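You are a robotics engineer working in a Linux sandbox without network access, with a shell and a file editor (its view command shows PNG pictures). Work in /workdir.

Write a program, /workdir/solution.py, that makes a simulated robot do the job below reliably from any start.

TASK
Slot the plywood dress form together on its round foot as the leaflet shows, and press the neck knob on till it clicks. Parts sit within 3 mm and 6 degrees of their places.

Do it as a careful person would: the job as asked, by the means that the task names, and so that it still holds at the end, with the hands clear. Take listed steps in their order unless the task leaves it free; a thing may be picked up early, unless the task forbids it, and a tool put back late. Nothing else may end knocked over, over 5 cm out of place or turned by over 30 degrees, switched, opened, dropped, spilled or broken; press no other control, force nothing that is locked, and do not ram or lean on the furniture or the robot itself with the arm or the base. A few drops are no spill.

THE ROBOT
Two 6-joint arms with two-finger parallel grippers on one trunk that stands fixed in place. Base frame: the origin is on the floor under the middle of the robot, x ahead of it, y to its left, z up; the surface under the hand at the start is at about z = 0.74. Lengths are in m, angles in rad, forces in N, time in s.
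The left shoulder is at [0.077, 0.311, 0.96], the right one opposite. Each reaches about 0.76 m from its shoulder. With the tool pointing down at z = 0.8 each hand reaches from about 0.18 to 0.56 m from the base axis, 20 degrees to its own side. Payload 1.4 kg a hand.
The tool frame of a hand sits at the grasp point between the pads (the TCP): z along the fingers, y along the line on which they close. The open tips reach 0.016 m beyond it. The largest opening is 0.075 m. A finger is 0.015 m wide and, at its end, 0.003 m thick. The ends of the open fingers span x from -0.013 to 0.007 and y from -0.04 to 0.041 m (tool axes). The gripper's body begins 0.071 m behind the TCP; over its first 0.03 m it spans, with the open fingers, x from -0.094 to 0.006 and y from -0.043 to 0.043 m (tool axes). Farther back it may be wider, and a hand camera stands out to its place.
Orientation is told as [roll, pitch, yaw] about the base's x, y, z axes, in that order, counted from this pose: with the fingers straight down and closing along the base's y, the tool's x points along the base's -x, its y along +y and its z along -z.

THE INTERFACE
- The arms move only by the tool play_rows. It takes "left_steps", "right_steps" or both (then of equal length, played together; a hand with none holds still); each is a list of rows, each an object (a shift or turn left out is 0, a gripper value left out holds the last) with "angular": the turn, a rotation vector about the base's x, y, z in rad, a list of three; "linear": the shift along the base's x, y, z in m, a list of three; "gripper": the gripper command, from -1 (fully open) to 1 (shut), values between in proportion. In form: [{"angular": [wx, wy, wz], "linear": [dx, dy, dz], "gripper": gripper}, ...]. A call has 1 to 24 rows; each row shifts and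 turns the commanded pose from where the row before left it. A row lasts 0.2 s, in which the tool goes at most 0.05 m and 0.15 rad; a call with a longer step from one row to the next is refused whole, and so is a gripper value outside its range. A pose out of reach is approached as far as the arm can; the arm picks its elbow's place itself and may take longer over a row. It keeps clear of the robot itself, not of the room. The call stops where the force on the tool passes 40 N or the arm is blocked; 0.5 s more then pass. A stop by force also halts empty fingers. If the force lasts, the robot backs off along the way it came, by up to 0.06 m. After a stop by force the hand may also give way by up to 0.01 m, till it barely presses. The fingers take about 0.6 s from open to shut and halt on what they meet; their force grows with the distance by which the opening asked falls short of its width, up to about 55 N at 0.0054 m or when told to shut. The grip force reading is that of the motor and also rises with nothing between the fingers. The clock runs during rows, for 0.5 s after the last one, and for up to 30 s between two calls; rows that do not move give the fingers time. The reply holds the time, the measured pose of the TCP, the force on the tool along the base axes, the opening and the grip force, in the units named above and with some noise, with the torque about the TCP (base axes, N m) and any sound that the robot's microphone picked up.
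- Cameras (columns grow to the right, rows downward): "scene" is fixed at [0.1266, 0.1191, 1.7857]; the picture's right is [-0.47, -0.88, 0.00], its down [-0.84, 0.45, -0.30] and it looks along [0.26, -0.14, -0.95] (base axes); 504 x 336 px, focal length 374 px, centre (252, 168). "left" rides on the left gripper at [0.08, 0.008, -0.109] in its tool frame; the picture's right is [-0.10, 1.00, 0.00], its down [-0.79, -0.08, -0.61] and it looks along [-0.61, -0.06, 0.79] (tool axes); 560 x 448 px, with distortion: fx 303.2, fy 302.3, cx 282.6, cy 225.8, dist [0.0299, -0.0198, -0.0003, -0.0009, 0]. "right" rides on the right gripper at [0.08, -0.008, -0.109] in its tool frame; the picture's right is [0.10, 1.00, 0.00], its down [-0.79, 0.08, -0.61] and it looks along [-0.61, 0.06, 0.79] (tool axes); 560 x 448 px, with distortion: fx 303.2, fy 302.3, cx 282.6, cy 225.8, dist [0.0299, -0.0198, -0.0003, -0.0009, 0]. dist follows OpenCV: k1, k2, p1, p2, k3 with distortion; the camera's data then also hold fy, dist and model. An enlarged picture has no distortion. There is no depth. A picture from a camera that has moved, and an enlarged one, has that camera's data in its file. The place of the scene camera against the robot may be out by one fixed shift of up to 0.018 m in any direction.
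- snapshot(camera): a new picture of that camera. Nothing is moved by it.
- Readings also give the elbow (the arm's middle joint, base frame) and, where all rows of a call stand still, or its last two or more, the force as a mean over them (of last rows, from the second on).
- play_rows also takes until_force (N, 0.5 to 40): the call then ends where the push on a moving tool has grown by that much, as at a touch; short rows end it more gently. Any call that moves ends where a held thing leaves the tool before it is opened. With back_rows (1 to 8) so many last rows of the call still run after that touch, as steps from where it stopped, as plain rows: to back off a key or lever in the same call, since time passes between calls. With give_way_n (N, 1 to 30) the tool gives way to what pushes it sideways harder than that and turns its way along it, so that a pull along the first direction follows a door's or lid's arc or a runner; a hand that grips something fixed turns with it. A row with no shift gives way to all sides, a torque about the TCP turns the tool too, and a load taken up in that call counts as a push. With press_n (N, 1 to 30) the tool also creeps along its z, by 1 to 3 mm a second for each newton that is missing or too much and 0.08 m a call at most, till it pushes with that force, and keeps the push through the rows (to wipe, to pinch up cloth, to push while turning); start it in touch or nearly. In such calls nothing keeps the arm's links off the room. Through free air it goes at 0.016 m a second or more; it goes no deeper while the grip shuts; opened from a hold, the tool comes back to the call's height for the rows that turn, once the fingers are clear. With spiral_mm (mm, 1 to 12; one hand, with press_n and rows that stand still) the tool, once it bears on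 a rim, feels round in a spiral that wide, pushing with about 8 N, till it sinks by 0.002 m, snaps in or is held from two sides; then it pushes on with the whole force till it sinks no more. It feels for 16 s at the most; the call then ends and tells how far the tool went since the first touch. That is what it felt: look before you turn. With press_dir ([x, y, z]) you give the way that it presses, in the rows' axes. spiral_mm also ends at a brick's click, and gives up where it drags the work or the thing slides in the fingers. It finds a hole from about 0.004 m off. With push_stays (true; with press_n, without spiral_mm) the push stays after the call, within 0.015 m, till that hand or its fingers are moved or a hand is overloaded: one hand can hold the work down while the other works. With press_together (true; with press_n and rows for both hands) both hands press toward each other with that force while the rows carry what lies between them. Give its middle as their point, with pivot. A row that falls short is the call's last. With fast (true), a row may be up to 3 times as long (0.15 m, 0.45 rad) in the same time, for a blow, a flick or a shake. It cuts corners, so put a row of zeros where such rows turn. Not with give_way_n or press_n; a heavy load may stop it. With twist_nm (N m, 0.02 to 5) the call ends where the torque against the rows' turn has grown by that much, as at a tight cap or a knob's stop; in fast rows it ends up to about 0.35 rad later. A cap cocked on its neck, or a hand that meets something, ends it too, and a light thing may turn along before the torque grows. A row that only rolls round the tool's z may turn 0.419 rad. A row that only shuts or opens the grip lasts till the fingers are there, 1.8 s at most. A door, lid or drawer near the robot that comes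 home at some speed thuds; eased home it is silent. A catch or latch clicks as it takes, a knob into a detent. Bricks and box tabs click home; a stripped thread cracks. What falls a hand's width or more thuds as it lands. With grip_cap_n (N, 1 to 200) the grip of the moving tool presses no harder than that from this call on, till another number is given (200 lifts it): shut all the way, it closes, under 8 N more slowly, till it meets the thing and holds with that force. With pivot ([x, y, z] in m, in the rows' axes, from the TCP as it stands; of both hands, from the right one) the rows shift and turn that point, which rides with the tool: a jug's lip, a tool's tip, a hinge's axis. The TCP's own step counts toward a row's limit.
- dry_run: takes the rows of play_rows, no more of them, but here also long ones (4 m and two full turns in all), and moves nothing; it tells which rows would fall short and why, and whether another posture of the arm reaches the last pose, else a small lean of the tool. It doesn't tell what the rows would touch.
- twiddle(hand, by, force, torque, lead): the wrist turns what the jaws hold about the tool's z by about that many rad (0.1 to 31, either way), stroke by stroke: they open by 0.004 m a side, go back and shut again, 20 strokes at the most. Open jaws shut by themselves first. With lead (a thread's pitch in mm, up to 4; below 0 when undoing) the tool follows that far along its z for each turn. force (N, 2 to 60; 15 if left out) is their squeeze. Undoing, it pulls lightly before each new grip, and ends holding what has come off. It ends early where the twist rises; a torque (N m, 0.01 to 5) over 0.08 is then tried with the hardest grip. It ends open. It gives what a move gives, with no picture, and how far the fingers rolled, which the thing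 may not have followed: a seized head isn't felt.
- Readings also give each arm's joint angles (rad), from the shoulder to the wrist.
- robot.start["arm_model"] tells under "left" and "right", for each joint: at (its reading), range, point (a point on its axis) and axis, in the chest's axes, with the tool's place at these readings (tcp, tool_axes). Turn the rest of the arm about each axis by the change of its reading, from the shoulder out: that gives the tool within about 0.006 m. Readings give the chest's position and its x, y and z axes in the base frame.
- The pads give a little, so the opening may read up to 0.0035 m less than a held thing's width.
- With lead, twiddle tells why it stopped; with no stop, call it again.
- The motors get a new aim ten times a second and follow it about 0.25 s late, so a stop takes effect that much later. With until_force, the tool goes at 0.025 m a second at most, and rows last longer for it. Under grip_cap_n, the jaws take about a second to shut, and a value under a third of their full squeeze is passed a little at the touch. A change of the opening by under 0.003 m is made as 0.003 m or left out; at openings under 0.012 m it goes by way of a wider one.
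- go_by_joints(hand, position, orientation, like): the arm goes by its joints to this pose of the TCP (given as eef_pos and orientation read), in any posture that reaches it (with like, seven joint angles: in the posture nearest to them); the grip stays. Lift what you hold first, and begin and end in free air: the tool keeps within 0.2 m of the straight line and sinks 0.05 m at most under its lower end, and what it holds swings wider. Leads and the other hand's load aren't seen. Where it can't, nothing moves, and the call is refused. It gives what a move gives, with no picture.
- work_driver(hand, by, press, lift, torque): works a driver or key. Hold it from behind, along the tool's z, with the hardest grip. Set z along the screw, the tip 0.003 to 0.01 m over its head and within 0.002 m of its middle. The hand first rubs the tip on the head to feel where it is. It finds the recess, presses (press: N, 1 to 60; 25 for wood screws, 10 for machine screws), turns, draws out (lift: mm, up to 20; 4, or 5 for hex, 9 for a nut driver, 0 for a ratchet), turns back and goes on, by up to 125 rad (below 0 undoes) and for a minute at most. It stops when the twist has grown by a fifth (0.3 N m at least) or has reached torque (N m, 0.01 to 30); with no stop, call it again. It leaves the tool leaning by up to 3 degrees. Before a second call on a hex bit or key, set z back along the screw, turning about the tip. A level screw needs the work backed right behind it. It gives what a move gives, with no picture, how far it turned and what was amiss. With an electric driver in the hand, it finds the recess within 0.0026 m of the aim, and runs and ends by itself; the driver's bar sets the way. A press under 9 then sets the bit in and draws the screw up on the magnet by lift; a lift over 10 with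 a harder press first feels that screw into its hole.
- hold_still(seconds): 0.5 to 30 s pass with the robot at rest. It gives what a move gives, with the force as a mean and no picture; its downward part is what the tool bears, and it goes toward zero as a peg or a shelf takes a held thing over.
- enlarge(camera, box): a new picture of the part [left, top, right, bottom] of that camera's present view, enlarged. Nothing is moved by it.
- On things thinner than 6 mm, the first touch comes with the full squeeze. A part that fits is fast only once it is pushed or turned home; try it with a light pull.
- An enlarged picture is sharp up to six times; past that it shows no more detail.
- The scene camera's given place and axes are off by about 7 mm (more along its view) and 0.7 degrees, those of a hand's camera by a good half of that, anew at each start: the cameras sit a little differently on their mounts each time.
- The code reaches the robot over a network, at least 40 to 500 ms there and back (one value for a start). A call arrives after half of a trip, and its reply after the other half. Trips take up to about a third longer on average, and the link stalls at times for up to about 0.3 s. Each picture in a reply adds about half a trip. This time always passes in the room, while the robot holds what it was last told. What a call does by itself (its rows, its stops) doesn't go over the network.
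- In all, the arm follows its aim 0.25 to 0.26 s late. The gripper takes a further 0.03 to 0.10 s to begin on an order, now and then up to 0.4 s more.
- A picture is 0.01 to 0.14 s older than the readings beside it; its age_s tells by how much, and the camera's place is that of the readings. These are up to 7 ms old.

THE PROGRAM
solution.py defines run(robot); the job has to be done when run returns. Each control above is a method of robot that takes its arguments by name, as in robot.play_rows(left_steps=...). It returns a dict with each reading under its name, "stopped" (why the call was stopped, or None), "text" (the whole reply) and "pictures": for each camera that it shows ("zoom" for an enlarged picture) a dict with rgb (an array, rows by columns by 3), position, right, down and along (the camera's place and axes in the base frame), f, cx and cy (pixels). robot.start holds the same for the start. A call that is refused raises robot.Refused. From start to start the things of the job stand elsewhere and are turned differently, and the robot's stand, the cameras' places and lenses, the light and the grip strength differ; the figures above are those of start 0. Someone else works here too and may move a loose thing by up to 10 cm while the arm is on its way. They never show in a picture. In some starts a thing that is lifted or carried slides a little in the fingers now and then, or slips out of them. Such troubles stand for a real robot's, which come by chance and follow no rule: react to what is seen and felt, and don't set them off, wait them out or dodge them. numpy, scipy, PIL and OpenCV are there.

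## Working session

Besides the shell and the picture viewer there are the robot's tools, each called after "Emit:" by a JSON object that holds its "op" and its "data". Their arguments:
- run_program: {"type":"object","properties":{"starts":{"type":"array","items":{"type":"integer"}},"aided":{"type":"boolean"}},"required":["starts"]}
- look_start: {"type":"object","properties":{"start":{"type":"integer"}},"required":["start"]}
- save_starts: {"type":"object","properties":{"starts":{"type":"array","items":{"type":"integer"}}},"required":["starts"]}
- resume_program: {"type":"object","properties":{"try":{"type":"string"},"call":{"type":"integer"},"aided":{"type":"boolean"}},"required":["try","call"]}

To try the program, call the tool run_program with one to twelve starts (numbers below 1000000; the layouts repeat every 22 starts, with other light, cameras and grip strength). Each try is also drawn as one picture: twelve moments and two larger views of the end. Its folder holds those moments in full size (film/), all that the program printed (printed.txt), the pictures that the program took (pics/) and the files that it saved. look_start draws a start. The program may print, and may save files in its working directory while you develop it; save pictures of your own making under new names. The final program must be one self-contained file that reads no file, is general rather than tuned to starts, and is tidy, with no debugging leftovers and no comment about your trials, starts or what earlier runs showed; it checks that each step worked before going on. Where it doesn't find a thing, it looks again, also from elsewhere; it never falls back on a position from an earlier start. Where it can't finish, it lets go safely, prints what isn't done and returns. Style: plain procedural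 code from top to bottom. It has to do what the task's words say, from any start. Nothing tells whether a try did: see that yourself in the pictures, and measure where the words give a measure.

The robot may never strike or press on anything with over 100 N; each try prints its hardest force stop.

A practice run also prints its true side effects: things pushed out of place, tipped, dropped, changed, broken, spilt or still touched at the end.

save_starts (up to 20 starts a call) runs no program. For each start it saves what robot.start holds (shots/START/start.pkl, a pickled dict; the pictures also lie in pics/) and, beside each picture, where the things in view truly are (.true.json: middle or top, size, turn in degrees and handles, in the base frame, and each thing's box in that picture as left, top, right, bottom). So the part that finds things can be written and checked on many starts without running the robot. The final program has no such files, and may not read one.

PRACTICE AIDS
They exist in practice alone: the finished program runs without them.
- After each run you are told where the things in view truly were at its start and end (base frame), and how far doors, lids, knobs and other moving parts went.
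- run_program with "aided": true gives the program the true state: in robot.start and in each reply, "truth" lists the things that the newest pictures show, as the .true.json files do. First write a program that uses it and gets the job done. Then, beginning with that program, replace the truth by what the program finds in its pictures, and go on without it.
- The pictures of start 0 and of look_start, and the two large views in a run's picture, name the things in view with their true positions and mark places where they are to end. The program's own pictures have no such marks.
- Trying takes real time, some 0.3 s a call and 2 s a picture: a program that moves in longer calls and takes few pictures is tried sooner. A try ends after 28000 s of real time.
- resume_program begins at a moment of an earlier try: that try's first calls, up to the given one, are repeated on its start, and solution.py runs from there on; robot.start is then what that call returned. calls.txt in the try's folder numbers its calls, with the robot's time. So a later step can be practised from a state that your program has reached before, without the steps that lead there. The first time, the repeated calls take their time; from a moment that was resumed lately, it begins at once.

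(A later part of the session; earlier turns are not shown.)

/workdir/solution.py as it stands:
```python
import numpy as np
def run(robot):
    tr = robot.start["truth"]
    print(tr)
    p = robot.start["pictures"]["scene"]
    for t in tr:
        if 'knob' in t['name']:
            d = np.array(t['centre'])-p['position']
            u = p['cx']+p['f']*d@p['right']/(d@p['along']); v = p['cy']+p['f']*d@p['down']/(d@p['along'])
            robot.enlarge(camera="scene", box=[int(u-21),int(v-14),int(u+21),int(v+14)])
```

```bash
cd /workdir/dev; cat > kin.py <<'EOF'
import numpy as np
from scipy.spatial.transform import Rotation as Ro
def Rx(a): c,s=np.cos(a),np.sin(a); return np.array([[1,0,0],[0,c,-s],[0,s,c]])
def Ry(a): c,s=np.cos(a),np.sin(a); return np.array([[c,0,s],[0,1,0],[-s,0,c]])
def Rz(a): c,s=np.cos(a),np.sin(a); return np.array([[c,-s,0],[s,c,0],[0,0,1]])
SIDE={'left':1,'right':-1}
DOWN=np.diag([-1.,1,-1])
FL=np.array([[0,0,1.],[0,1,0],[-1,0,0]])
LO=np.array([-2.583,-1.536,0.035,-1.536,0.035,-2.059]); HI=np.array([3.019,2.059,3.054,1.536,3.107,2.059])
def fk(h,q):
    s=SIDE[h]
    R=Rz(-s*q[0]); p=np.array([0.06,0.3*s,0.96])+R@[0.02,0,0]
    R=R@Ry(q[1]); p=p+R@[0,0,0.264]
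    R=R@Ry(q[2]-np.pi/2); p=p+R@[0.245,0,0.06]
    R=R@Ry(q[3]); p=p+R@[0.074,0,0]
    R=R@Rz(s*(q[4]-np.pi/2))@Rx(-s*q[5])
    return p+R@[0.1663,0,-0.044], R@FL
def ik(h,p,R):
    s=SIDE[h]
    W=p-0.1663*R[:,2]-0.044*R[:,0]-np.array([0.06,0.3*s,0.96])
    az=np.arctan2(W[1],W[0]); Rl=Rz(-az)@R@FL.T
    z=Rl[:,0]; pit=np.arctan2(-z[2],z[0]); yaw=np.arcsin(np.clip(z[1],-1,1))
    M=(Ry(pit)@Rz(yaw)).T@Rl; roll=np.arctan2(M[2,1],M[1,1])
    r=np.hypot(W[0],W[1])-0.02-0.074*np.cos(pit); hh=W[2]+0.074*np.sin(pit)
    a,b=0.264,np.hypot(0.245,0.06); D=np.hypot(r,hh)
    c=(D*D-a*a-b*b)/(2*a*b)
    if abs(c)>1: return None,a+b-D
    e=np.arccos(c); q1=np.arctan2(r,hh)-np.arctan2(b*np.sin(e),a+b*np.cos(e))
    q2=e+np.arctan2(0.06,0.245)
    q=np.array([-s*az,q1,q2,pit-q1-(q2-np.pi/2),np.pi/2+s*yaw,-s*roll])
    return q,a+b-D
def margin(h,p,R):
    q,m=ik(h,p,R)
    if q is None: return m
    return min(m,0.1*np.min(np.minimum(q-LO,HI-q)))
if __name__=='__main__':
    import pickle,json
    np.set_printoptions(precision=3,suppress=True,linewidth=200)
    d=pickle.load(open('../shots/3/start.pkl','rb'))
    for h in SIDE:
        q=np.delete(d[h+'_joint angles'],2); p,R=fk(h,q); print(p,d[h+'_eef_pos'],ik(h,p,R),q)
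    D=np.radians
    # face grip at panel: closing along x; tilt sideways
    for name,pos in (('short',(0.46,0.29,0.835)),('tall',(0.615,0.28,0.86)),('tallfar',(0.645,0.29,0.86)),('wide',(0.545,0.34,0.82)),('widefar',(0.571,0.35,0.82)),('narrow',(0.545,0.235,0.80))):
        print(name,'face', [ (yaw,t,round(margin('left',np.array(pos),Rz(D(yaw))@Ry(-D(t))@DOWN),3)) for yaw in (90,-90) for t in (-30,0,30,60)])
        print(name,'edge', [ (t,round(margin('left',np.array(pos),Ry(-D(t))@DOWN),3)) for t in (0,15,30,45,60,75,90)])
    for pos in ((0.468,0.033),(0.52,0.03),(0.58,0.05),(0.565,-0.014),(0.42,0.1)):
      for z in (0.88,0.97):
        print(pos,z)
        for t in (0,20,30,45,60,75,90):
            print('   ',t,np.array([margin('left',np.array([*pos,z]),Rz(D(yaw))@Ry(-D(t))@DOWN) for yaw in range(-135,91,15)]))
EOF
python3 kin.py
```

```text
[0.364 0.239 0.963] [0.3644, 0.2392, 0.9625] (array([0.178, 0.316, 1.527, 1.3  , 1.58 , 0.18 ]), np.float64(0.10316091252059911)) [0.178 0.316 1.527 1.3   1.58  0.18 ]
[ 0.287 -0.426  0.997] [0.2873, -0.4264, 0.9971] (array([-0.429,  0.098,  1.655,  1.381,  1.583, -0.429]), np.float64(0.12380011393098495)) [-0.429  0.098  1.655  1.381  1.583 -0.429]
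short face [(90, -30, np.float64(0.054)), (90, 0, np.float64(0.057)), (90, 30, np.float64(0.033)), (90, 60, np.float64(-0.01)), (-90, -30, np.float64(0.05)), (-90, 0, np.float64(0.061)), (-90, 30, np.float64(0.039)), (-90, 60, np.float64(-0.002))]
short edge [(0, np.float64(0.051)), (15, np.float64(0.092)), (30, np.float64(0.099)), (45, np.float64(0.07)), (60, np.float64(0.045)), (75, np.float64(0.011)), (90, np.float64(-0.055))]
tall face [(90, -30, np.float64(-0.044)), (90, 0, np.float64(-0.037)), (90, 30, np.float64(-0.045)), (90, 60, np.float64(-0.073)), (-90, -30, np.float64(-0.055)), (-90, 0, np.float64(-0.04)), (-90, 30, np.float64(-0.039)), (-90, 60, np.float64(-0.058))]
tall edge [(0, np.float64(-0.08)), (15, np.float64(-0.019)), (30, np.float64(0.045)), (45, np.float64(0.107)), (60, np.float64(0.115)), (75, np.float64(0.063)), (90, np.float64(0.013))]
tallfar face [(90, -30, np.float64(-0.075)), (90, 0, np.float64(-0.067)), (90, 30, np.float64(-0.072)), (90, 60, np.float64(-0.097)), (-90, -30, np.float64(-0.08)), (-90, 0, np.float64(-0.068)), (-90, 30, np.float64(-0.069)), (-90, 60, np.float64(-0.089))]
tallfar edge [(0, np.float64(-0.109)), (15, np.float64(-0.048)), (30, np.float64(0.016)), (45, np.float64(0.078)), (60, np.float64(0.122)), (75, np.float64(0.071)), (90, np.float64(0.022))]
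wide face [(90, -30, np.float64(0.009)), (90, 0, np.float64(0.033)), (90, 30, np.float64(0.039)), (90, 60, np.float64(0.011)), (-90, -30, np.float64(0.034)), (-90, 0, np.float64(0.04)), (-90, 30, np.float64(0.023)), (-90, 60, np.float64(-0.013))]
wide edge [(0, np.float64(-0.004)), (15, np.float64(0.057)), (30, np.float64(0.121)), (45, np.float64(0.108)), (60, np.float64(0.083)), (75, np.float64(0.031)), (90, np.float64(-0.022))]
widefar face [(90, -30, np.float64(-0.019)), (90, 0, np.float64(0.007)), (90, 30, np.float64(0.016)), (90, 60, np.float64(-0.012)), (-90, -30, np.float64(0.011)), (-90, 0, np.float64(0.015)), (-90, 30, np.float64(-0.001)), (-90, 60, np.float64(-0.041))]
widefar edge [(0, np.float64(-0.03)), (15, np.float64(0.031)), (30, np.float64(0.095)), (45, np.float64(0.122)), (60, np.float64(0.092)), (75, np.float64(0.039)), (90, np.float64(-0.012))]
narrow face [(90, -30, np.float64(0.042)), (90, 0, np.float64(0.044)), (90, 30, np.float64(0.022)), (90, 60, np.float64(-0.023)), (-90, -30, np.float64(-0.002)), (-90, 0, np.float64(0.032)), (-90, 30, np.float64(0.046)), (-90, 60, np.float64(0.026))]
narrow edge [(0, np.float64(-0.003)), (15, np.float64(0.059)), (30, np.float64(0.122)), (45, np.float64(0.108)), (60, np.float64(0.08)), (75, np.float64(0.026)), (90, np.float64(-0.025))]
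(0.468, 0.033) 0.88
    0 [ 0.021  0.015  0.006 -0.002 -0.01  -0.016 -0.019 -0.02  -0.018 -0.014 -0.007 -0.003  0.01   0.018  0.024 -0.001]
    20 [ 0.     0.017  0.032  0.042  0.05   0.056  0.059  0.06   0.058  0.054  0.047  0.038  0.026  0.01  -0.008 -0.002]
    30 [-0.025  0.015  0.041  0.063  0.081  0.093  0.1    0.101  0.098  0.088  0.074  0.054  0.03   0.002 -0.008 -0.025]
    45 [-0.02   0.005  0.051  0.083  0.097  0.115  0.118  0.116  0.12   0.107  0.09   0.074  0.033 -0.026 -0.033 -0.059]
    60 [-0.043 -0.02   0.049  0.058  0.077  0.098  0.089  0.088  0.092  0.09   0.068  0.053  0.028 -0.017 -0.059 -0.091]
    75 [-0.068 -0.019  0.023  0.035  0.06   0.068  0.057  0.055  0.06   0.075  0.048  0.027 -0.    -0.042 -0.084 -0.117]
    90 [-0.085 -0.045 -0.002  0.021  0.016  0.006 -0.    -0.002  0.002  0.01   0.021  0.009 -0.021 -0.063 -0.101 -0.134]
(0.468, 0.033) 0.97
    0 [-0.008 -0.018 -0.028 -0.037 -0.044 -0.049 -0.053 -0.053 -0.051 -0.047 -0.041 -0.033 -0.024 -0.014 -0.004 -0.015]
    20 [-0.025 -0.015 -0.006 -0.     0.011  0.017  0.02   0.021  0.019  0.015  0.008 -0.    -0.01  -0.02  -0.029 -0.037]
    30 [-0.034 -0.015 -0.003  0.025  0.041  0.053  0.06   0.062  0.058  0.049  0.035  0.016 -0.003 -0.023 -0.042 -0.057]
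    45 [-0.049 -0.016  0.015  0.056  0.085  0.103  0.113  0.115  0.11   0.097  0.074  0.04  -0.01  -0.031 -0.062 -0.086]
    60 [-0.066 -0.022  0.026  0.058  0.077  0.102  0.107  0.105  0.11   0.09   0.068  0.053 -0.01  -0.042 -0.081 -0.11 ]
    75 [-0.081 -0.036  0.023  0.035  0.06   0.089  0.08   0.078  0.083  0.077  0.048  0.027 -0.038 -0.057 -0.096 -0.127]
    90 [-0.087 -0.047 -0.004  0.021  0.048  0.042  0.039  0.038  0.04   0.044  0.038  0.009 -0.022 -0.064 -0.102 -0.135]
(0.52, 0.03) 0.88
    0 [-0.013 -0.024 -0.034 -0.044 -0.052 -0.059 -0.062 -0.064 -0.062 -0.058 -0.052 -0.044 -0.034 -0.023 -0.012 -0.002]
    20 [-0.034 -0.024 -0.013 -0.003  0.005  0.012  0.016  0.017  0.016  0.011  0.005 -0.004 -0.014 -0.024 -0.035 -0.044]
    30 [-0.047 -0.026 -0.004  0.017  0.035  0.048  0.057  0.06   0.056  0.048  0.034  0.016 -0.005 -0.027 -0.048 -0.066]
    45 [-0.069 -0.033  0.007  0.046  0.079  0.103  0.118  0.123  0.117  0.102  0.077  0.044  0.004 -0.035 -0.07  -0.099]
    60 [-0.094 -0.047  0.013  0.057  0.074  0.098  0.112  0.109  0.113  0.097  0.073  0.056  0.01  -0.05  -0.096 -0.13 ]
    75 [-0.119 -0.071  0.012  0.033  0.057  0.08   0.068  0.064  0.068  0.081  0.056  0.032  0.006 -0.075 -0.121 -0.156]
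    90 [-0.136 -0.096 -0.054  0.019  0.031  0.021  0.014  0.012  0.015  0.021  0.031  0.017 -0.056 -0.099 -0.138 -0.173]
(0.52, 0.03) 0.97
    0 [-0.047 -0.057 -0.067 -0.076 -0.084 -0.09  -0.094 -0.095 -0.093 -0.09  -0.084 -0.076 -0.066 -0.056 -0.046 -0.036]
    20 [-0.067 -0.058 -0.048 -0.038 -0.03  -0.024 -0.02  -0.019 -0.02  -0.024 -0.031 -0.039 -0.048 -0.058 -0.068 -0.076]
    30 [-0.079 -0.059 -0.038 -0.018 -0.001  0.012  0.02   0.023  0.02   0.011 -0.002 -0.02  -0.04  -0.06  -0.08  -0.096]
    45 [-0.096 -0.063 -0.025  0.012  0.044  0.068  0.082  0.086  0.081  0.067  0.043  0.01  -0.028 -0.065 -0.098 -0.124]
    60 [-0.115 -0.071 -0.015  0.045  0.074  0.098  0.125  0.126  0.124  0.097  0.073  0.042 -0.018 -0.074 -0.117 -0.148]
    75 [-0.131 -0.087 -0.01   0.033  0.057  0.087  0.101  0.098  0.102  0.085  0.056  0.032 -0.016 -0.09  -0.133 -0.166]
    90 [-0.137 -0.098 -0.055  0.019  0.048  0.051  0.047  0.045  0.047  0.051  0.047  0.017 -0.057 -0.1   -0.139 -0.174]
(0.58, 0.05) 0.88
    0 [-0.051 -0.062 -0.073 -0.083 -0.092 -0.099 -0.104 -0.106 -0.105 -0.102 -0.096 -0.088 -0.079 -0.068 -0.057 -0.046]
    20 [-0.079 -0.069 -0.058 -0.048 -0.039 -0.031 -0.027 -0.024 -0.025 -0.028 -0.034 -0.042 -0.052 -0.063 -0.073 -0.083]
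    30 [-0.095 -0.074 -0.052 -0.031 -0.012  0.003  0.013  0.018  0.017  0.01  -0.002 -0.019 -0.04  -0.062 -0.083 -0.102]
    45 [-0.12  -0.086 -0.047 -0.007  0.029  0.055  0.073  0.081  0.078  0.067  0.045  0.015 -0.023 -0.064 -0.101 -0.132]
    60 [-0.147 -0.104 -0.046  0.017  0.068  0.091  0.117  0.126  0.128  0.106  0.081  0.048 -0.009 -0.072 -0.124 -0.162]
    75 [-0.173 -0.129 -0.057  0.029  0.051  0.079  0.081  0.075  0.076  0.086  0.066  0.04   0.005 -0.094 -0.15  -0.188]
    90 [-0.19  -0.151 -0.109  0.012  0.041  0.036  0.029  0.025  0.026  0.031  0.041  0.029  0.001 -0.127 -0.168 -0.205]
(0.58, 0.05) 0.97
    0 [-0.083 -0.093 -0.103 -0.113 -0.122 -0.128 -0.133 -0.135 -0.134 -0.131 -0.126 -0.118 -0.109 -0.099 -0.088 -0.078]
    20 [-0.11  -0.1   -0.09  -0.08  -0.071 -0.065 -0.06  -0.058 -0.058 -0.062 -0.067 -0.075 -0.084 -0.094 -0.104 -0.113]
    30 [-0.124 -0.105 -0.084 -0.063 -0.045 -0.03  -0.021 -0.016 -0.017 -0.024 -0.036 -0.052 -0.072 -0.093 -0.113 -0.131]
    45 [-0.145 -0.113 -0.076 -0.037 -0.003  0.023  0.04   0.047  0.045  0.034  0.013 -0.017 -0.054 -0.092 -0.128 -0.157]
    60 [-0.166 -0.126 -0.071 -0.01   0.04   0.076  0.099  0.108  0.106  0.091  0.063  0.021 -0.036 -0.096 -0.144 -0.18 ]
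    75 [-0.184 -0.143 -0.076  0.024  0.051  0.079  0.11   0.105  0.107  0.097  0.066  0.04  -0.016 -0.11  -0.162 -0.198]
    90 [-0.191 -0.152 -0.11   0.012  0.041  0.062  0.056  0.054  0.054  0.058  0.059  0.029  0.001 -0.128 -0.169 -0.206]
(0.565, -0.014) 0.88
    0 [-0.072 -0.083 -0.094 -0.104 -0.112 -0.118 -0.122 -0.123 -0.121 -0.117 -0.11  -0.102 -0.091 -0.081 -0.07  -0.059]
    20 [-0.092 -0.081 -0.071 -0.061 -0.052 -0.046 -0.042 -0.041 -0.043 -0.047 -0.054 -0.063 -0.073 -0.084 -0.094 -0.103]
    30 [-0.103 -0.082 -0.06  -0.039 -0.022 -0.009 -0.001  0.001 -0.002 -0.011 -0.026 -0.044 -0.066 -0.088 -0.108 -0.126]
    45 [-0.124 -0.087 -0.047 -0.008  0.024  0.047  0.06   0.064  0.058  0.042  0.017 -0.017 -0.057 -0.097 -0.132 -0.16 ]
    60 [-0.148 -0.098 -0.036  0.024  0.068  0.098  0.115  0.12   0.112  0.092  0.058  0.01  -0.052 -0.112 -0.158 -0.192]
    75 [-0.174 -0.121 -0.028  0.037  0.062  0.092  0.082  0.079  0.084  0.084  0.056  0.032 -0.055 -0.137 -0.184 -0.219]
    90 [-0.192 -0.151 -0.002  0.025  0.048  0.038  0.032  0.03   0.033  0.04   0.047  0.018 -0.119 -0.161 -0.201 -0.236]
(0.565, -0.014) 0.97
    0 [-0.103 -0.113 -0.124 -0.133 -0.141 -0.147 -0.15  -0.151 -0.149 -0.145 -0.139 -0.131 -0.121 -0.111 -0.1   -0.09 ]
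    20 [-0.122 -0.112 -0.102 -0.092 -0.084 -0.078 -0.075 -0.074 -0.075 -0.08  -0.086 -0.095 -0.105 -0.115 -0.124 -0.133]
    30 [-0.132 -0.112 -0.091 -0.071 -0.054 -0.041 -0.034 -0.032 -0.035 -0.044 -0.058 -0.076 -0.096 -0.118 -0.137 -0.154]
    45 [-0.149 -0.114 -0.076 -0.038 -0.007  0.015  0.028  0.032  0.026  0.011 -0.014 -0.047 -0.085 -0.124 -0.157 -0.183]
    60 [-0.167 -0.121 -0.061 -0.003  0.041  0.071  0.088  0.093  0.085  0.065  0.032 -0.016 -0.077 -0.134 -0.177 -0.209]
    75 [-0.185 -0.137 -0.048  0.037  0.062  0.092  0.111  0.108  0.113  0.084  0.056  0.022 -0.075 -0.151 -0.195 -0.228]
    90 [-0.193 -0.152 -0.002  0.025  0.055  0.064  0.059  0.057  0.06   0.065  0.047  0.018 -0.12  -0.163 -0.202 -0.237]
(0.42, 0.1) 0.88
    0 [0.032 0.044 0.041 0.038 0.036 0.034 0.032 0.032 0.032 0.033 0.035 0.038 0.041 0.044 0.035 0.008]
    20 [ 0.016  0.04   0.052  0.063  0.073  0.081  0.085  0.087  0.086  0.081  0.074  0.065  0.054  0.042  0.019 -0.008]
    30 [ 0.006  0.034  0.055  0.075  0.091  0.104  0.112  0.113  0.112  0.105  0.093  0.077  0.058  0.038  0.009 -0.018]
    45 [-0.013  0.018  0.054  0.08   0.091  0.093  0.085  0.082  0.084  0.091  0.093  0.081  0.058  0.022 -0.01  -0.036]
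    60 [-0.045 -0.007  0.038  0.053  0.068  0.069  0.059  0.055  0.058  0.067  0.07   0.054  0.044 -0.002 -0.04  -0.01 ]
    75 [-0.007 -0.048  0.004  0.026  0.047  0.05   0.039  0.035  0.038  0.048  0.05   0.028  0.015 -0.044 -0.002 -0.035]
    90 [-0.024 -0.108 -0.108  0.006 -0.002 -0.014 -0.023 -0.027 -0.024 -0.015 -0.004  0.009 -0.108 -0.108 -0.019 -0.052]
(0.42, 0.1) 0.97
    0 [ 0.012  0.009  0.006  0.002 -0.001 -0.005 -0.007 -0.008 -0.007 -0.005 -0.002  0.002  0.006  0.009  0.012  0.008]
    20 [-0.007  0.005  0.018  0.029  0.039  0.047  0.051  0.053  0.052  0.047  0.04   0.031  0.019  0.007 -0.006 -0.017]
    30 [-0.021  0.     0.021  0.041  0.057  0.07   0.077  0.08   0.078  0.071  0.059  0.043  0.024  0.003 -0.018 -0.039]
    45 [-0.049 -0.012  0.024  0.058  0.086  0.105  0.108  0.106  0.108  0.107  0.089  0.062  0.028 -0.007 -0.044 -0.012]
    60 [-0.008 -0.034  0.02   0.053  0.068  0.088  0.079  0.075  0.078  0.087  0.07   0.054  0.027 -0.028 -0.004 -0.033]
    75 [-0.021 -0.074 -0.005  0.026  0.047  0.063  0.053  0.049  0.052  0.062  0.05   0.028  0.007 -0.067 -0.017 -0.048]
    90 [-0.025 -0.125 -0.108  0.006  0.035  0.034  0.032  0.03   0.032  0.033  0.037  0.009 -0.108 -0.12  -0.021 -0.054]
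```

```bash
cd /workdir/dev; cat > base.py <<'EOF'
import pickle, time
LOG=[]
def pose_of(r,h):
    return np.array(r[h+'_eef_pos']), Ro.from_euler('xyz',r[h+'_orientation']).as_matrix()@DOWN
def tool(yaw,pitch,roll=0):
    return Rz(np.radians(yaw))@Ry(-np.radians(pitch))@DOWN@Rz(np.radians(roll))
class Rob:
    def __init__(s,robot):
        s.r=robot; s.last=dict(robot.start); LOG.append(('start',{},robot.start))
    def call(s,name,**k):
        r=getattr(s.r,name)(**k); LOG.append((name,k,r)); s.last.update(r); return r
    def move(s,h,p,R,step=0.03,grip=None,**k):
        p0,R0=pose_of(s.last,h)
        d=np.array(p)-p0; w=Ro.from_matrix(R@R0.T).as_rotvec()
        n=int(max(1,np.ceil(np.linalg.norm(d)/step),np.ceil(np.linalg.norm(w)/0.12)))
        row={'linear':(d/n).tolist(),'angular':(w/n).tolist()}
        if grip is not None: row['gripper']=grip
        while n>0:
            m=min(n,24); r=s.call('play_rows',**{h+'_steps':[row]*m},**k); n-=m
        p1,R1=pose_of(s.last,h)
        print('move',h,np.round(p,4),'err mm',np.round((p1-p)*1000,1),'deg',np.round(np.degrees(Ro.from_matrix(R1@R.T).as_rotvec()),2),r['stopped'],'F',r[h+'_contact_force'],list(r.get('pictures',{})))
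        return r
    def zoom_at(s,cam,P,z):
        p=s.call('snapshot',camera=cam)['pictures'][cam] if False else None
    def save(s):
        pickle.dump(LOG,open('log.pkl','wb'))
EOF
cat > t1.py <<'EOF'
def run(robot):
    b=Rob(robot)
    try:
        r=b.move('left',np.array([0.36,0.29,0.93]),tool(0,20))
        print(r['text'])
        print(r.keys())
        for i in range(2):
            r=b.call('play_rows',left_steps=[{'linear':[0,0,0]}]); print('zero',r['left_eef_pos'],r['left_orientation'],r['left_contact_force'])
        for ax in range(3):
          for sgn in (1,-1):
            for i in range(5):
                d=[0,0,0]; d[ax]=0.001*sgn
                r=b.call('play_rows',left_steps=[{'linear':d}]); print(d,r['left_eef_pos'],r['left_orientation'],r['left_contact_force'],r['left_joint angles'])
        r=b.call('snapshot',camera='left'); print(r['text'], r.keys())
    finally:
        b.save()
EOF
cat kin.py | sed '/^if __name__/,$d' > kinlib.py; cat kinlib.py base.py t1.py > ../solution.py
```

```text
(no output)
```

Emit:
{"op": "run_program", "data": {"starts": [0], "aided": true}}

```text
start 0: the program ran to its end; ended at 42 s after 34 calls; force stops 0; side effects: none; picture: runs/004_start0/film.png
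truly, at the start (base frame, m): weighted round foot middle [0.468, 0.033, 0.751], turned 66.0 degrees; short skirt panel middle [0.46, 0.295, 0.799], turned -95.0 degrees; tall skirt panel middle [0.615, 0.282, 0.811], turned -95.0 degrees; wide bodice panel middle [0.544, 0.338, 0.792], turned -95.0 degrees; narrow bodice panel middle [0.536, 0.237, 0.78], turned -95.0 degrees; large hoop middle [0.615, -0.211, 0.758], turned -91.0 degrees; middle hoop middle [0.474, -0.261, 0.758], turned -91.0 degrees; small hoop middle [0.505, -0.134, 0.758], turned -91.0 degrees; neck knob middle [0.547, -0.323, 0.761], turned -170.0 degrees; cardboard base middle [0.566, -0.428, 0.745], turned 91.0 degrees; dress panel board middle [0.52, 0.29, 0.75], turned -95.0 degrees; dress hoop board middle [0.545, -0.2, 0.748], turned -91.0 degrees
truly, at the end (base frame, m): weighted round foot middle [0.468, 0.033, 0.751], turned 66.0 degrees; short skirt panel middle [0.46, 0.295, 0.799], turned -95.0 degrees; tall skirt panel middle [0.615, 0.282, 0.811], turned -95.0 degrees; wide bodice panel middle [0.544, 0.338, 0.792], turned -95.0 degrees; narrow bodice panel middle [0.536, 0.237, 0.78], turned -95.0 degrees; large hoop middle [0.615, -0.211, 0.758], turned -91.0 degrees; middle hoop middle [0.474, -0.261, 0.758], turned -91.0 degrees; small hoop middle [0.505, -0.134, 0.758], turned -91.0 degrees; neck knob middle [0.547, -0.323, 0.761], turned -170.0 degrees; dress panel board middle [0.52, 0.29, 0.75], turned -95.0 degrees; cardboard base middle [0.566, -0.428, 0.745], turned 91.0 degrees; dress hoop board middle [0.545, -0.2, 0.748], turned -91.0 degrees
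1.58, 0.03]
[0, 0.001, 0] [0.3604, 0.2904, 0.9303] [-0.002, -0.351, -0.002] [0.8, -0.4, 0.8] [0.033, -0.028, 0.0, 2.049, 0.77, 1.58, 0.03]
[0, 0.001, 0] [0.3602, 0.2915, 0.9302] [-0.002, -0.351, -0.002] [0.0, -0.7, 0.3] [0.03, -0.028, 0.0, 2.049, 0.77, 1.58, 0.026]
[0, 0.001, 0] [0.36, 0.293, 0.9302] [0.0, -0.351, 0.0] [1.5, -0.5, 0.1] [0.024, -0.03, 0.0, 2.051, 0.77, 1.58, 0.023]
[0, 0.001, 0] [0.3602, 0.2941, 0.9302] [0.002, -0.351, 0.0] [1.1, -0.9, 1.2] [0.023, -0.028, 0.0, 2.051, 0.77, 1.58, 0.019]
[0, -0.001, 0] [0.3597, 0.2931, 0.9302] [0.002, -0.351, -0.002] [0.5, -0.2, -0.1] [0.024, -0.028, 0.0, 2.051, 0.77, 1.58, 0.021]
[0, -0.001, 0] [0.3597, 0.2926, 0.9302] [0.002, -0.351, -0.003] [0.2, 1.7, 0.4] [0.026, -0.028, 0.0, 2.051, 0.77, 1.58, 0.021]
[0, -0.001, 0] [0.3597, 0.2926, 0.9302] [0.002, -0.351, -0.003] [0.6, 0.4, -0.2] [0.026, -0.028, 0.0, 2.051, 0.77, 1.58, 0.023]
[0, -0.001, 0] [0.3601, 0.291, 0.9301] [0.0, -0.351, -0.002] [-0.3, -0.8, -0.5] [0.031, -0.028, 0.0, 2.051, 0.77, 1.58, 0.026]
[0, -0.001, 0] [0.3601, 0.2906, 0.9302] [0.0, -0.351, -0.002] [0.7, 1.1, 0.1] [0.033, -0.028, 0.0, 2.051, 0.77, 1.581, 0.028]
[0, 0, 0.001] [0.36, 0.2902, 0.9302] [-0.002, -0.351, -0.002] [1.0, 0.4, -0.3] [0.033, -0.028, 0.0, 2.051, 0.77, 1.58, 0.03]
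[0, 0, 0.001] [0.3595, 0.2898, 0.9302] [-0.002, -0.347, -0.002] [0.4, 1.4, -0.2] [0.035, -0.028, 0.0, 2.051, 0.771, 1.581, 0.031]
[0, 0, 0.001] [0.3589, 0.2899, 0.9303] [-0.002, -0.346, -0.002] [0.1, 0.3, -0.7] [0.035, -0.028, 0.0, 2.049, 0.775, 1.58, 0.031]
[0, 0, 0.001] [0.3586, 0.2904, 0.9319] [-0.002, -0.346, 0.0] [-3.2, 0.3, -1.2] [0.033, -0.031, 0.0, 2.044, 0.782, 1.58, 0.031]
[0, 0, 0.001] [0.3591, 0.2895, 0.9335] [-0.002, -0.346, -0.002] [-0.7, 0.5, -0.6] [0.037, -0.031, 0.0, 2.039, 0.787, 1.581, 0.031]
[0, 0, -0.001] [0.3596, 0.2898, 0.9335] [-0.002, -0.347, -0.002] [0.0, 0.8, 0.7] [0.035, -0.031, 0.0, 2.04, 0.785, 1.58, 0.031]
[0, 0, -0.001] [0.3596, 0.2898, 0.933] [-0.002, -0.349, -0.002] [1.8, 0.5, 0.8] [0.035, -0.031, 0.0, 2.042, 0.782, 1.581, 0.031]
[0, 0, -0.001] [0.3598, 0.2898, 0.933] [-0.002, -0.349, -0.002] [1.2, -0.4, 0.8] [0.035, -0.031, 0.0, 2.042, 0.782, 1.581, 0.031]
[0, 0, -0.001] [0.36, 0.2896, 0.9323] [-0.001, -0.351, -0.002] [1.1, 0.0, 1.2] [0.035, -0.031, 0.0, 2.046, 0.777, 1.581, 0.031]
[0, 0, -0.001] [0.3601, 0.2895, 0.9318] [-0.001, -0.352, -0.002] [0.6, -0.5, 1.1] [0.035, -0.031, 0.0, 2.047, 0.775, 1.581, 0.031]
taken dict_keys(['stopped', 'text', 'taken', 'truth', 'pictures'])
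```

```bash
cd /workdir; head -c 5500 runs/004_start0/printed.txt; ls runs/004_start0 runs/004_start0/pics; head -5 runs/004_start0/calls.txt
```

```text
move left [0.36 0.29 0.93] err mm [ 0.  -0.3  0.3] deg [-0.11 -0.11 -0.15] None F [-3.1, 0.9, -1.1] []
time_s: 2.2
left_eef_pos: [0.36, 0.2897, 0.9303]
left_orientation: [-0.002, -0.351, -0.002]
left_contact_force: [-3.1, 0.9, -1.1]
left_wrist_torque: [-0.03, -0.01, -0.1]
left_opening: 0.0751
left_finger_force: 0.1
left_joint angles: [0.035, -0.028, 0.0, 2.049, 0.77, 1.581, 0.031]
left_elbow: [0.072, 0.3, 1.2239]
right_eef_pos: [0.261, -0.4631, 0.9615]
right_orientation: [-0.012, 0.003, 0.0]
right_contact_force: [0.8, 0.3, 0.2]
right_wrist_torque: [-0.03, 0.01, -0.01]
right_opening: 0.0751
right_finger_force: 0.1
right_joint angles: [-0.579, 0.084, 0.0, 1.812, 1.243, 1.583, -0.579]
right_elbow: [0.095, -0.323, 1.2231]
left joints allow a turn about the tool's z of: [2.094, -2.094]
chest position: [-0.0, 0.0001, 0.9601]
chest axes: [[1.0, 0.0, 0.0], [0.0, 1.0, 0.0], [0.0, 0.0, 1.0]]
dict_keys(['stopped', 'text', 'time_s', 'left_eef_pos', 'left_orientation', 'left_contact_force', 'left_wrist_torque', 'left_opening', 'left_finger_force', 'left_joint angles', 'left_elbow', 'right_eef_pos', 'right_orientation', 'right_contact_force', 'right_wrist_torque', 'right_opening', 'right_finger_force', 'right_joint angles', 'right_elbow', "left joints allow a turn about the tool's z of", 'chest position', 'chest axes', 'truth', 'pictures'])
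zero [0.3601, 0.2896, 0.9303] [-0.003, -0.351, -0.002] [0.0, 0.7, -0.7]
zero [0.3601, 0.2896, 0.9303] [-0.003, -0.351, -0.002] [0.1, 0.2, 0.4]
[0.001, 0, 0] [0.3601, 0.2896, 0.9303] [-0.002, -0.351, -0.002] [-0.1, 1.0, -0.4] [0.035, -0.028, 0.0, 2.051, 0.77, 1.58, 0.031]
[0.001, 0, 0] [0.3604, 0.2888, 0.9292] [-0.002, -0.347, -0.002] [-3.9, 1.5, -0.9] [0.037, -0.023, 0.0, 2.049, 0.77, 1.581, 0.033]
[0.001, 0, 0] [0.3613, 0.2899, 0.9288] [-0.003, -0.346, 0.0] [-1.9, -0.2, -0.7] [0.035, -0.019, 0.0, 2.046, 0.77, 1.58, 0.031]
[0.001, 0, 0] [0.3623, 0.2894, 0.9298] [-0.002, -0.349, -0.002] [-1.3, 0.3, -0.2] [0.035, -0.019, 0.0, 2.042, 0.77, 1.58, 0.033]
[0.001, 0, 0] [0.3631, 0.289, 0.9294] [-0.002, -0.347, -0.002] [-0.9, 0.9, -0.8] [0.037, -0.014, 0.0, 2.039, 0.77, 1.58, 0.033]
[-0.001, 0, 0] [0.363, 0.2898, 0.9295] [-0.003, -0.347, 0.0] [1.5, -0.2, -0.4] [0.035, -0.014, 0.0, 2.039, 0.77, 1.58, 0.031]
[-0.001, 0, 0] [0.3626, 0.2891, 0.9293] [-0.002, -0.347, -0.002] [1.7, -1.0, 0.7] [0.037, -0.016, 0.0, 2.04, 0.77, 1.58, 0.033]
[-0.001, 0, 0] [0.3622, 0.2892, 0.9291] [-0.002, -0.346, -0.002] [1.2, 0.1, 0.1] [0.035, -0.016, 0.0, 2.044, 0.768, 1.58, 0.033]
[-0.001, 0, 0] [0.3621, 0.2895, 0.9297] [-0.002, -0.349, -0.002] [2.3, 0.8, 0.0] [0.035, -0.019, 0.0, 2.044, 0.77, 1.58, 0.033]
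[-0.001, 0, 0] [0.3604, 0.2894, 0.9294] [-0.002, -0.347, -0.002] [1.3, -0.6, 0.7] [0.035, -0.024, 0.0, 2.049, 0.768, 1.58, 0.033]
[0, 0.001, 0] [0.3602, 0.2896, 0.9303] [-0.002, -0.351, -0.003] [-1.2, 0.4, -0.6] [0.035, -0.028, 0.0, 2.049, 0.77, 1.58, 0.03]
[0, 0.001, 0] [0.3604, 0.2904, 0.9303] [-0.002, -0.351, -0.002] [0.8, -0.4, 0.8] [0.033, -0.028, 0.0, 2.049, 0.77, 1.58, 0.03]
[0, 0.001, 0] [0.3602, 0.2915, 0.9302] [-0.002, -0.351, -0.002] [0.0, -0.7, 0.3] [0.03, -0.028, 0.0, 2.049, 0.77, 1.58, 0.026]
[0, 0.001, 0] [0.36, 0.293, 0.9302] [0.0, -0.351, 0.0] [1.5, -0.5, 0.1] [0.024, -0.03, 0.0, 2.051, 0.77, 1.58, 0.023]
[0, 0.001, 0] [0.3602, 0.2941, 0.9302] [0.002, -0.351, 0.0] [1.1, -0.9, 1.2] [0.023, -0.028, 0.0, 2.051, 0.77, 1.58, 0.019]
[0, -0.001, 0] [0.3597, 0.2931, 0.9302] [0.002, -0.351, -0.002] [0.5, -0.2, -0.1] [0.024, -0.028, 0.0, 2.051, 0.77, 1.58, 0.021]
[0, -0.001, 0] [0.3597, 0.2926, 0.9302] [0.002, -0.351, -0.003] [0.2, 1.7, 0.4] [0.026, -0.028, 0.0, 2.051, 0.77, 1.58, 0.021]
[0, -0.001, 0] [0.3597, 0.2926, 0.9302] [0.002, -0.351, -0.003] [0.6, 0.4, -0.2] [0.026, -0.028, 0.0, 2.051, 0.77, 1.58, 0.023]
[0, -0.001, 0] [0.3601, 0.291, 0.9301] [0.0, -0.351, -0.002] [-0.3, -0.8, -0.5] [0.031, -0.028, 0.0, 2.051, 0.77, 1.58, 0.026]
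[0, -0.001, 0] [0.3601, 0.2906, 0.9302] [0.0, -0.351, -0.002] [0.7, 1.1, 0.1] [0.033, -0.028, 0.0, 2.051, 0.77, 1.581, 0.028]
[0, 0, 0.001] [0.36, 0.2902, 0.9302] [-0.002, -0.351, -0.002] [1.0, 0.4, -0.3] [0.033, -0.028, 0.0, 2.051, 0.77, 1.58, 0.03]
[0, 0, 0.001] [0.3595, 0.2898, 0.9302] [-0.002, -0.347, -0.002] [0.4, 1.4, -0.2] [0.035, -0.028, 0.0, 2.051, 0.771, 1.581, 0.031]
[0, 0, 0.001] [0.3589, 0.2899, 0.9303] [-0.002, -0.346, -0.002] [0.1, 0.3, -0.7] [0.035, -0.028, 0.0, 2.049, 0.775, 1.58, 0.031]
[0, 0, 0.001] [0.3586, 0.2904, 0.9319] [-0.002, -0.346, 0.0] [-3.2, 0.3, -1.2] [0.033, -0.031, 0.0, 2.044, 0.782, 1.58, 0.031]
[0, 0, 0.001] [0.3591, 0.2895, 0.9335] [-0.002, -0.346, -0.002] [-0.7, 0.5, -0.6] [0.037, -0.031, 0.0, 2.039, 0.787, 1.581, 0.031]
[0, 0, -0.001] [0.3596, 0.2898, 0.9335] [-0.002, -0.347, -0.002] [0.0, 0.8, 0.7] [0.035, -0.031, 0.0, 2.04, 0.785, 1.58, 0.031]
[0, 0, -0.001] [0.3596, 0.2898, 0.933] [-0.002, -0.349, -0.002] [1.8, 0.5, 0.8] [0.035, -0.031, 0.0, 2.042, 0.782, 1.581, 0.031]
[0, 0, -0.001] [0.3598, 0.2898, 0.933] [-0.002, -0.349, -0.002] [1.2, -0.4, 0.8] [0.035, -0.031, 0.0, 2.042, 0.782, 1.581, 0.031]
[0, 0, -0.001] [0.36, 0.2896, 0.9323] [-0.001, -0.351, -0.002] [1.1, 0.0, 1.2] [0.035, -0.031, 0.0, 2.046, 0.777, 1.581, 0.031]
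[0, 0, -0.001] [0.3601, 0.2895, 0.9318] [-0.001, -0.352, -0.002] [0.6, -0.5, 1.1] [0.035, -0.031, 0.0, 2.047, 0.775, 1.581, 0.031]
taken dict_keys(['stopped', 'text', 'taken', 'truth', 'pictures'])
runs/004_start0:
calls.txt
film
film.png
log.pkl
pics
printed.txt
solution.py

runs/004_start0/pics:
000_left.json
000_left.png
000_right.json
000_right.png
000_scene.json
000_scene.png
041_left.json
041_left.png
1 2.2 s play_rows
2 3.4 s play_rows
3 4.6 s play_rows
4 5.8 s play_rows
5 7.0 s play_rows
```

View /workdir/runs/004_start0/pics/041_left.png

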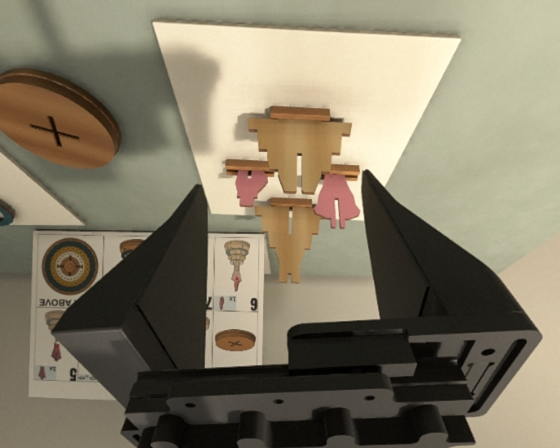

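```bash
cd /workdir/dev; cat >> base.py <<'EOF'
def proj(p,P):
    d=np.asarray(P)-p['position']; z=d@p['along']
    return p['cx']+p['f']*(d@p['right'])/z, p['cy']+p.get('fy',p['f'])*(d@p['down'])/z
def zoom_at(b,cam,pic,P,z):
    u,v=proj(pic,P); H,W=pic['rgb'].shape[:2]; w,h=W/z,H/z
    l=float(np.clip(u-w/2,0,W-w)); t=float(np.clip(v-h/2,0,H-h))
    return b.call('enlarge',camera=cam,box=[l,t,l+w,t+h])
def snap(b,cam): return b.call('snapshot',camera=cam)['pictures'][cam]
EOF
cat > t2.py <<'EOF'
def run(robot):
    b=Rob(robot); T={t['name']:np.array(t['centre']) for t in robot.start['truth']}
    try:
        b.move('left',np.array([0.40,0.29,0.89]),tool(-5,30)); p=snap(b,'left')
        zoom_at(b,'left',p,T['short skirt panel'],2.2)
        zoom_at(b,'left',p,T['wide bodice panel'],3.5)
        zoom_at(b,'left',p,T['narrow bodice panel'],3.5)
        b.move('left',np.array([0.40,0.29,0.93]),tool(-5,30))
        b.move('left',np.array([0.54,0.29,0.93]),tool(-5,20)); p=snap(b,'left')
        zoom_at(b,'left',p,T['tall skirt panel'],2.2)
        zoom_at(b,'left',p,T['wide bodice panel'],3)
        zoom_at(b,'left',p,T['narrow bodice panel'],3)
        b.move('left',np.array([0.42,0.29,0.95]),tool(-5,20))
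        b.move('left',np.array([0.45,0.08,0.86]),tool(-30,10)); p=snap(b,'left')
        zoom_at(b,'left',p,T['weighted round foot'],1.8)
        zoom_at(b,'left',p,T['weighted round foot']+[0,0,0.01],4)
        b.move('left',np.array([0.40,0.08,0.80]),tool(-30,35)); p=snap(b,'left')
        zoom_at(b,'left',p,T['weighted round foot'],1.8)
        b.move('left',np.array([0.45,0.08,0.90]),tool(-30,35))
        b.move('left',np.array([0.58,0.03,0.90]),tool(-10,50)); p=snap(b,'left')
        b.move('left',np.array([0.35,0.35,0.96]),tool(0,20))
        b.move('right',np.array([0.44,-0.20,0.86]),tool(10,10)); p=snap(b,'right')
        zoom_at(b,'right',p,T['middle hoop'],2.5)
        zoom_at(b,'right',p,T['small hoop'],2.5)
        b.move('right',np.array([0.56,-0.24,0.85]),tool(10,20)); p=snap(b,'right')
        zoom_at(b,'right',p,T['large hoop'],2)
        zoom_at(b,'right',p,T['neck knob'],4)
        b.move('right',np.array([0.40,-0.25,0.85]),tool(0,20))
        b.move('right',np.array([0.40,-0.25,0.80]),tool(0,38)); p=snap(b,'right')
        zoom_at(b,'right',p,T['middle hoop'],2.5)
    finally:
        b.save()
EOF
cat kinlib.py base.py t2.py > ../solution.py
cat > mont.py <<'EOF'
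import sys,glob
from PIL import Image, ImageDraw
def mont(fs,out,cols=3,flip=False,scale=1):
    ims=[Image.open(f).convert('RGB') for f in fs]
    ims=[im.rotate(180) if flip and im.size==(560,448) else im for im in ims]
    if scale!=1: ims=[im.resize((int(im.width*scale),int(im.height*scale)),Image.LANCZOS) for im in ims]
    w=max(i.width for i in ims); h=max(i.height for i in ims)
    W=Image.new('RGB',(w*min(cols,len(ims)),h*((len(ims)+cols-1)//cols)))
    for i,im in enumerate(ims):
        ImageDraw.Draw(im).text((3,3),fs[i].split('/')[-1],fill=(255,0,0)); W.paste(im,((i%cols)*w,(i//cols)*h))
    W.save(out)
if __name__=='__main__':
    import os
    mont(sys.argv[2:],sys.argv[1],cols=int(os.environ.get('COLS',3)),flip=bool(int(os.environ.get('FLIP',1))),scale=float(os.environ.get('SC',1)))
EOF
```

```text
(no output)
```

Emit:
{"op": "run_program", "data": {"starts": [0], "aided": true}}

```text
start 0: the program ran to its end; ended at 46 s after 35 calls; force stops 0; side effects: none; picture: runs/005_start0/film.png
truly, at the start (base frame, m): weighted round foot middle [0.468, 0.033, 0.751], turned 66.0 degrees; short skirt panel middle [0.46, 0.295, 0.799], turned -95.0 degrees; tall skirt panel middle [0.615, 0.282, 0.811], turned -95.0 degrees; wide bodice panel middle [0.544, 0.338, 0.792], turned -95.0 degrees; narrow bodice panel middle [0.536, 0.237, 0.78], turned -95.0 degrees; large hoop middle [0.615, -0.211, 0.758], turned -91.0 degrees; middle hoop middle [0.474, -0.261, 0.758], turned -91.0 degrees; small hoop middle [0.505, -0.134, 0.758], turned -91.0 degrees; neck knob middle [0.547, -0.323, 0.761], turned -170.0 degrees; cardboard base middle [0.566, -0.428, 0.745], turned 91.0 degrees; dress panel board middle [0.52, 0.29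, 0.75], turned -95.0 degrees; dress hoop board middle [0.545, -0.2, 0.748], turned -91.0 degrees
truly, at the end (base frame, m): weighted round foot middle [0.468, 0.033, 0.751], turned 66.0 degrees; short skirt panel middle [0.46, 0.295, 0.799], turned -95.0 degrees; tall skirt panel middle [0.615, 0.282, 0.811], turned -95.0 degrees; wide bodice panel middle [0.544, 0.338, 0.792], turned -95.0 degrees; narrow bodice panel middle [0.536, 0.237, 0.78], turned -95.0 degrees; large hoop middle [0.615, -0.211, 0.758], turned -91.0 degrees; middle hoop middle [0.474, -0.261, 0.758], turned -91.0 degrees; small hoop middle [0.505, -0.134, 0.758], turned -91.0 degrees; neck knob middle [0.547, -0.323, 0.761], turned -170.0 degrees; dress hoop board middle [0.545, -0.2, 0.748], turned -91.0 degrees; cardboard base middle [0.566, -0.428, 0.745], turned 91.0 degrees; dress panel board middle [0.52, 0.29, 0.75], turned -95.0 degrees
move left [0.4  0.29 0.89] err mm [ 1.4 -0.2  1.9] deg [-0.16 -0.12 -0.07] None F [0.2, 0.4, 1.2] []
move left [0.4  0.29 0.93] err mm [-1.4 -0.1 -3.4] deg [ 0.08  0.37 -0.19] None F [-2.1, 1.4, -2.5] []
move left [0.54 0.29 0.93] err mm [-0.6  0.8  3. ] deg [-0.03 -0.4   0.24] None F [-8.1, 0.8, -2.8] []
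move left [0.42 0.29 0.95] err mm [ 1.2 -1.5 -2.3] deg [-0.08  0.3   0.03] None F [4.9, 1.3, 1.0] []
move left [0.45 0.08 0.86] err mm [-0.9  0.1  2.4] deg [ 0.01 -0.43 -0.04] None F [4.7, -1.8, 0.9] []
move left [0.4  0.08 0.8 ] err mm [ 0.7  1.1 -4. ] deg [0.36 0.71 0.17] None F [0.5, -0.1, 0.1] []
move left [0.45 0.08 0.9 ] err mm [-1.  -1.3 -1.3] deg [0.13 0.05 0.16] None F [-2.4, 1.3, -1.2] []
move left [0.58 0.03 0.9 ] err mm [1.5 2.8 4.4] deg [-0.18 -0.57 -0.4 ] None F [3.8, -2.7, -0.4] []
move left [0.35 0.35 0.96] err mm [-0.2 -2.7 -1.2] deg [ 0.22  0.   -0.09] None F [-1.3, 0.2, -2.6] []
move right [ 0.44 -0.2   0.86] err mm [-1.4 -0.3  0.4] deg [0.26 0.14 0.13] None F [-1.5, -0.8, 1.7] []
move right [ 0.56 -0.24  0.85] err mm [ 2.   1.8 -0.2] deg [-0.32 -0.34 -0.23] None F [7.0, 1.2, -0.5] []
move right [ 0.4  -0.25  0.85] err mm [-1.3 -2.5 -1.2] deg [-0.    0.63  0.17] None F [3.9, 1.0, -0.7] []
move right [ 0.4  -0.25  0.8 ] err mm [1.8 0.7 1.6] deg [ 0.4  -0.39  0.15] None F [-0.5, -0.6, 0.8] []
```

```bash
cd /workdir; cat runs/005_start0/printed.txt; F=($(ls runs/005_start0/pics/*.png | tail -n +4)); echo ${F[@]}; python3 dev/mont.py pics/a.png ${F[@]:0:9};  python3 dev/mont.py pics/b.png ${F[@]:9:13}
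```

```text
move left [0.4  0.29 0.89] err mm [ 1.4 -0.2  1.9] deg [-0.16 -0.12 -0.07] None F [0.2, 0.4, 1.2] []
move left [0.4  0.29 0.93] err mm [-1.4 -0.1 -3.4] deg [ 0.08  0.37 -0.19] None F [-2.1, 1.4, -2.5] []
move left [0.54 0.29 0.93] err mm [-0.6  0.8  3. ] deg [-0.03 -0.4   0.24] None F [-8.1, 0.8, -2.8] []
move left [0.42 0.29 0.95] err mm [ 1.2 -1.5 -2.3] deg [-0.08  0.3   0.03] None F [4.9, 1.3, 1.0] []
move left [0.45 0.08 0.86] err mm [-0.9  0.1  2.4] deg [ 0.01 -0.43 -0.04] None F [4.7, -1.8, 0.9] []
move left [0.4  0.08 0.8 ] err mm [ 0.7  1.1 -4. ] deg [0.36 0.71 0.17] None F [0.5, -0.1, 0.1] []
move left [0.45 0.08 0.9 ] err mm [-1.  -1.3 -1.3] deg [0.13 0.05 0.16] None F [-2.4, 1.3, -1.2] []
move left [0.58 0.03 0.9 ] err mm [1.5 2.8 4.4] deg [-0.18 -0.57 -0.4 ] None F [3.8, -2.7, -0.4] []
move left [0.35 0.35 0.96] err mm [-0.2 -2.7 -1.2] deg [ 0.22  0.   -0.09] None F [-1.3, 0.2, -2.6] []
move right [ 0.44 -0.2   0.86] err mm [-1.4 -0.3  0.4] deg [0.26 0.14 0.13] None F [-1.5, -0.8, 1.7] []
move right [ 0.56 -0.24  0.85] err mm [ 2.   1.8 -0.2] deg [-0.32 -0.34 -0.23] None F [7.0, 1.2, -0.5] []
move right [ 0.4  -0.25  0.85] err mm [-1.3 -2.5 -1.2] deg [-0.    0.63  0.17] None F [3.9, 1.0, -0.7] []
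move right [ 0.4  -0.25  0.8 ] err mm [1.8 0.7 1.6] deg [ 0.4  -0.39  0.15] None F [-0.5, -0.6, 0.8] []
runs/005_start0/pics/002_left.png runs/005_start0/pics/003_zoom.png runs/005_start0/pics/004_zoom.png runs/005_start0/pics/005_zoom.png runs/005_start0/pics/009_left.png runs/005_start0/pics/010_zoom.png runs/005_start0/pics/011_zoom.png runs/005_start0/pics/013_zoom.png runs/005_start0/pics/017_left.png runs/005_start0/pics/018_zoom.png runs/005_start0/pics/019_zoom.png runs/005_start0/pics/021_left.png runs/005_start0/pics/022_zoom.png runs/005_start0/pics/026_left.png runs/005_start0/pics/030_right.png runs/005_start0/pics/031_zoom.png runs/005_start0/pics/032_zoom.png runs/005_start0/pics/035_right.png runs/005_start0/pics/036_zoom.png runs/005_start0/pics/037_zoom.png runs/005_start0/pics/041_right.png runs/005_start0/pics/042_zoom.png
```

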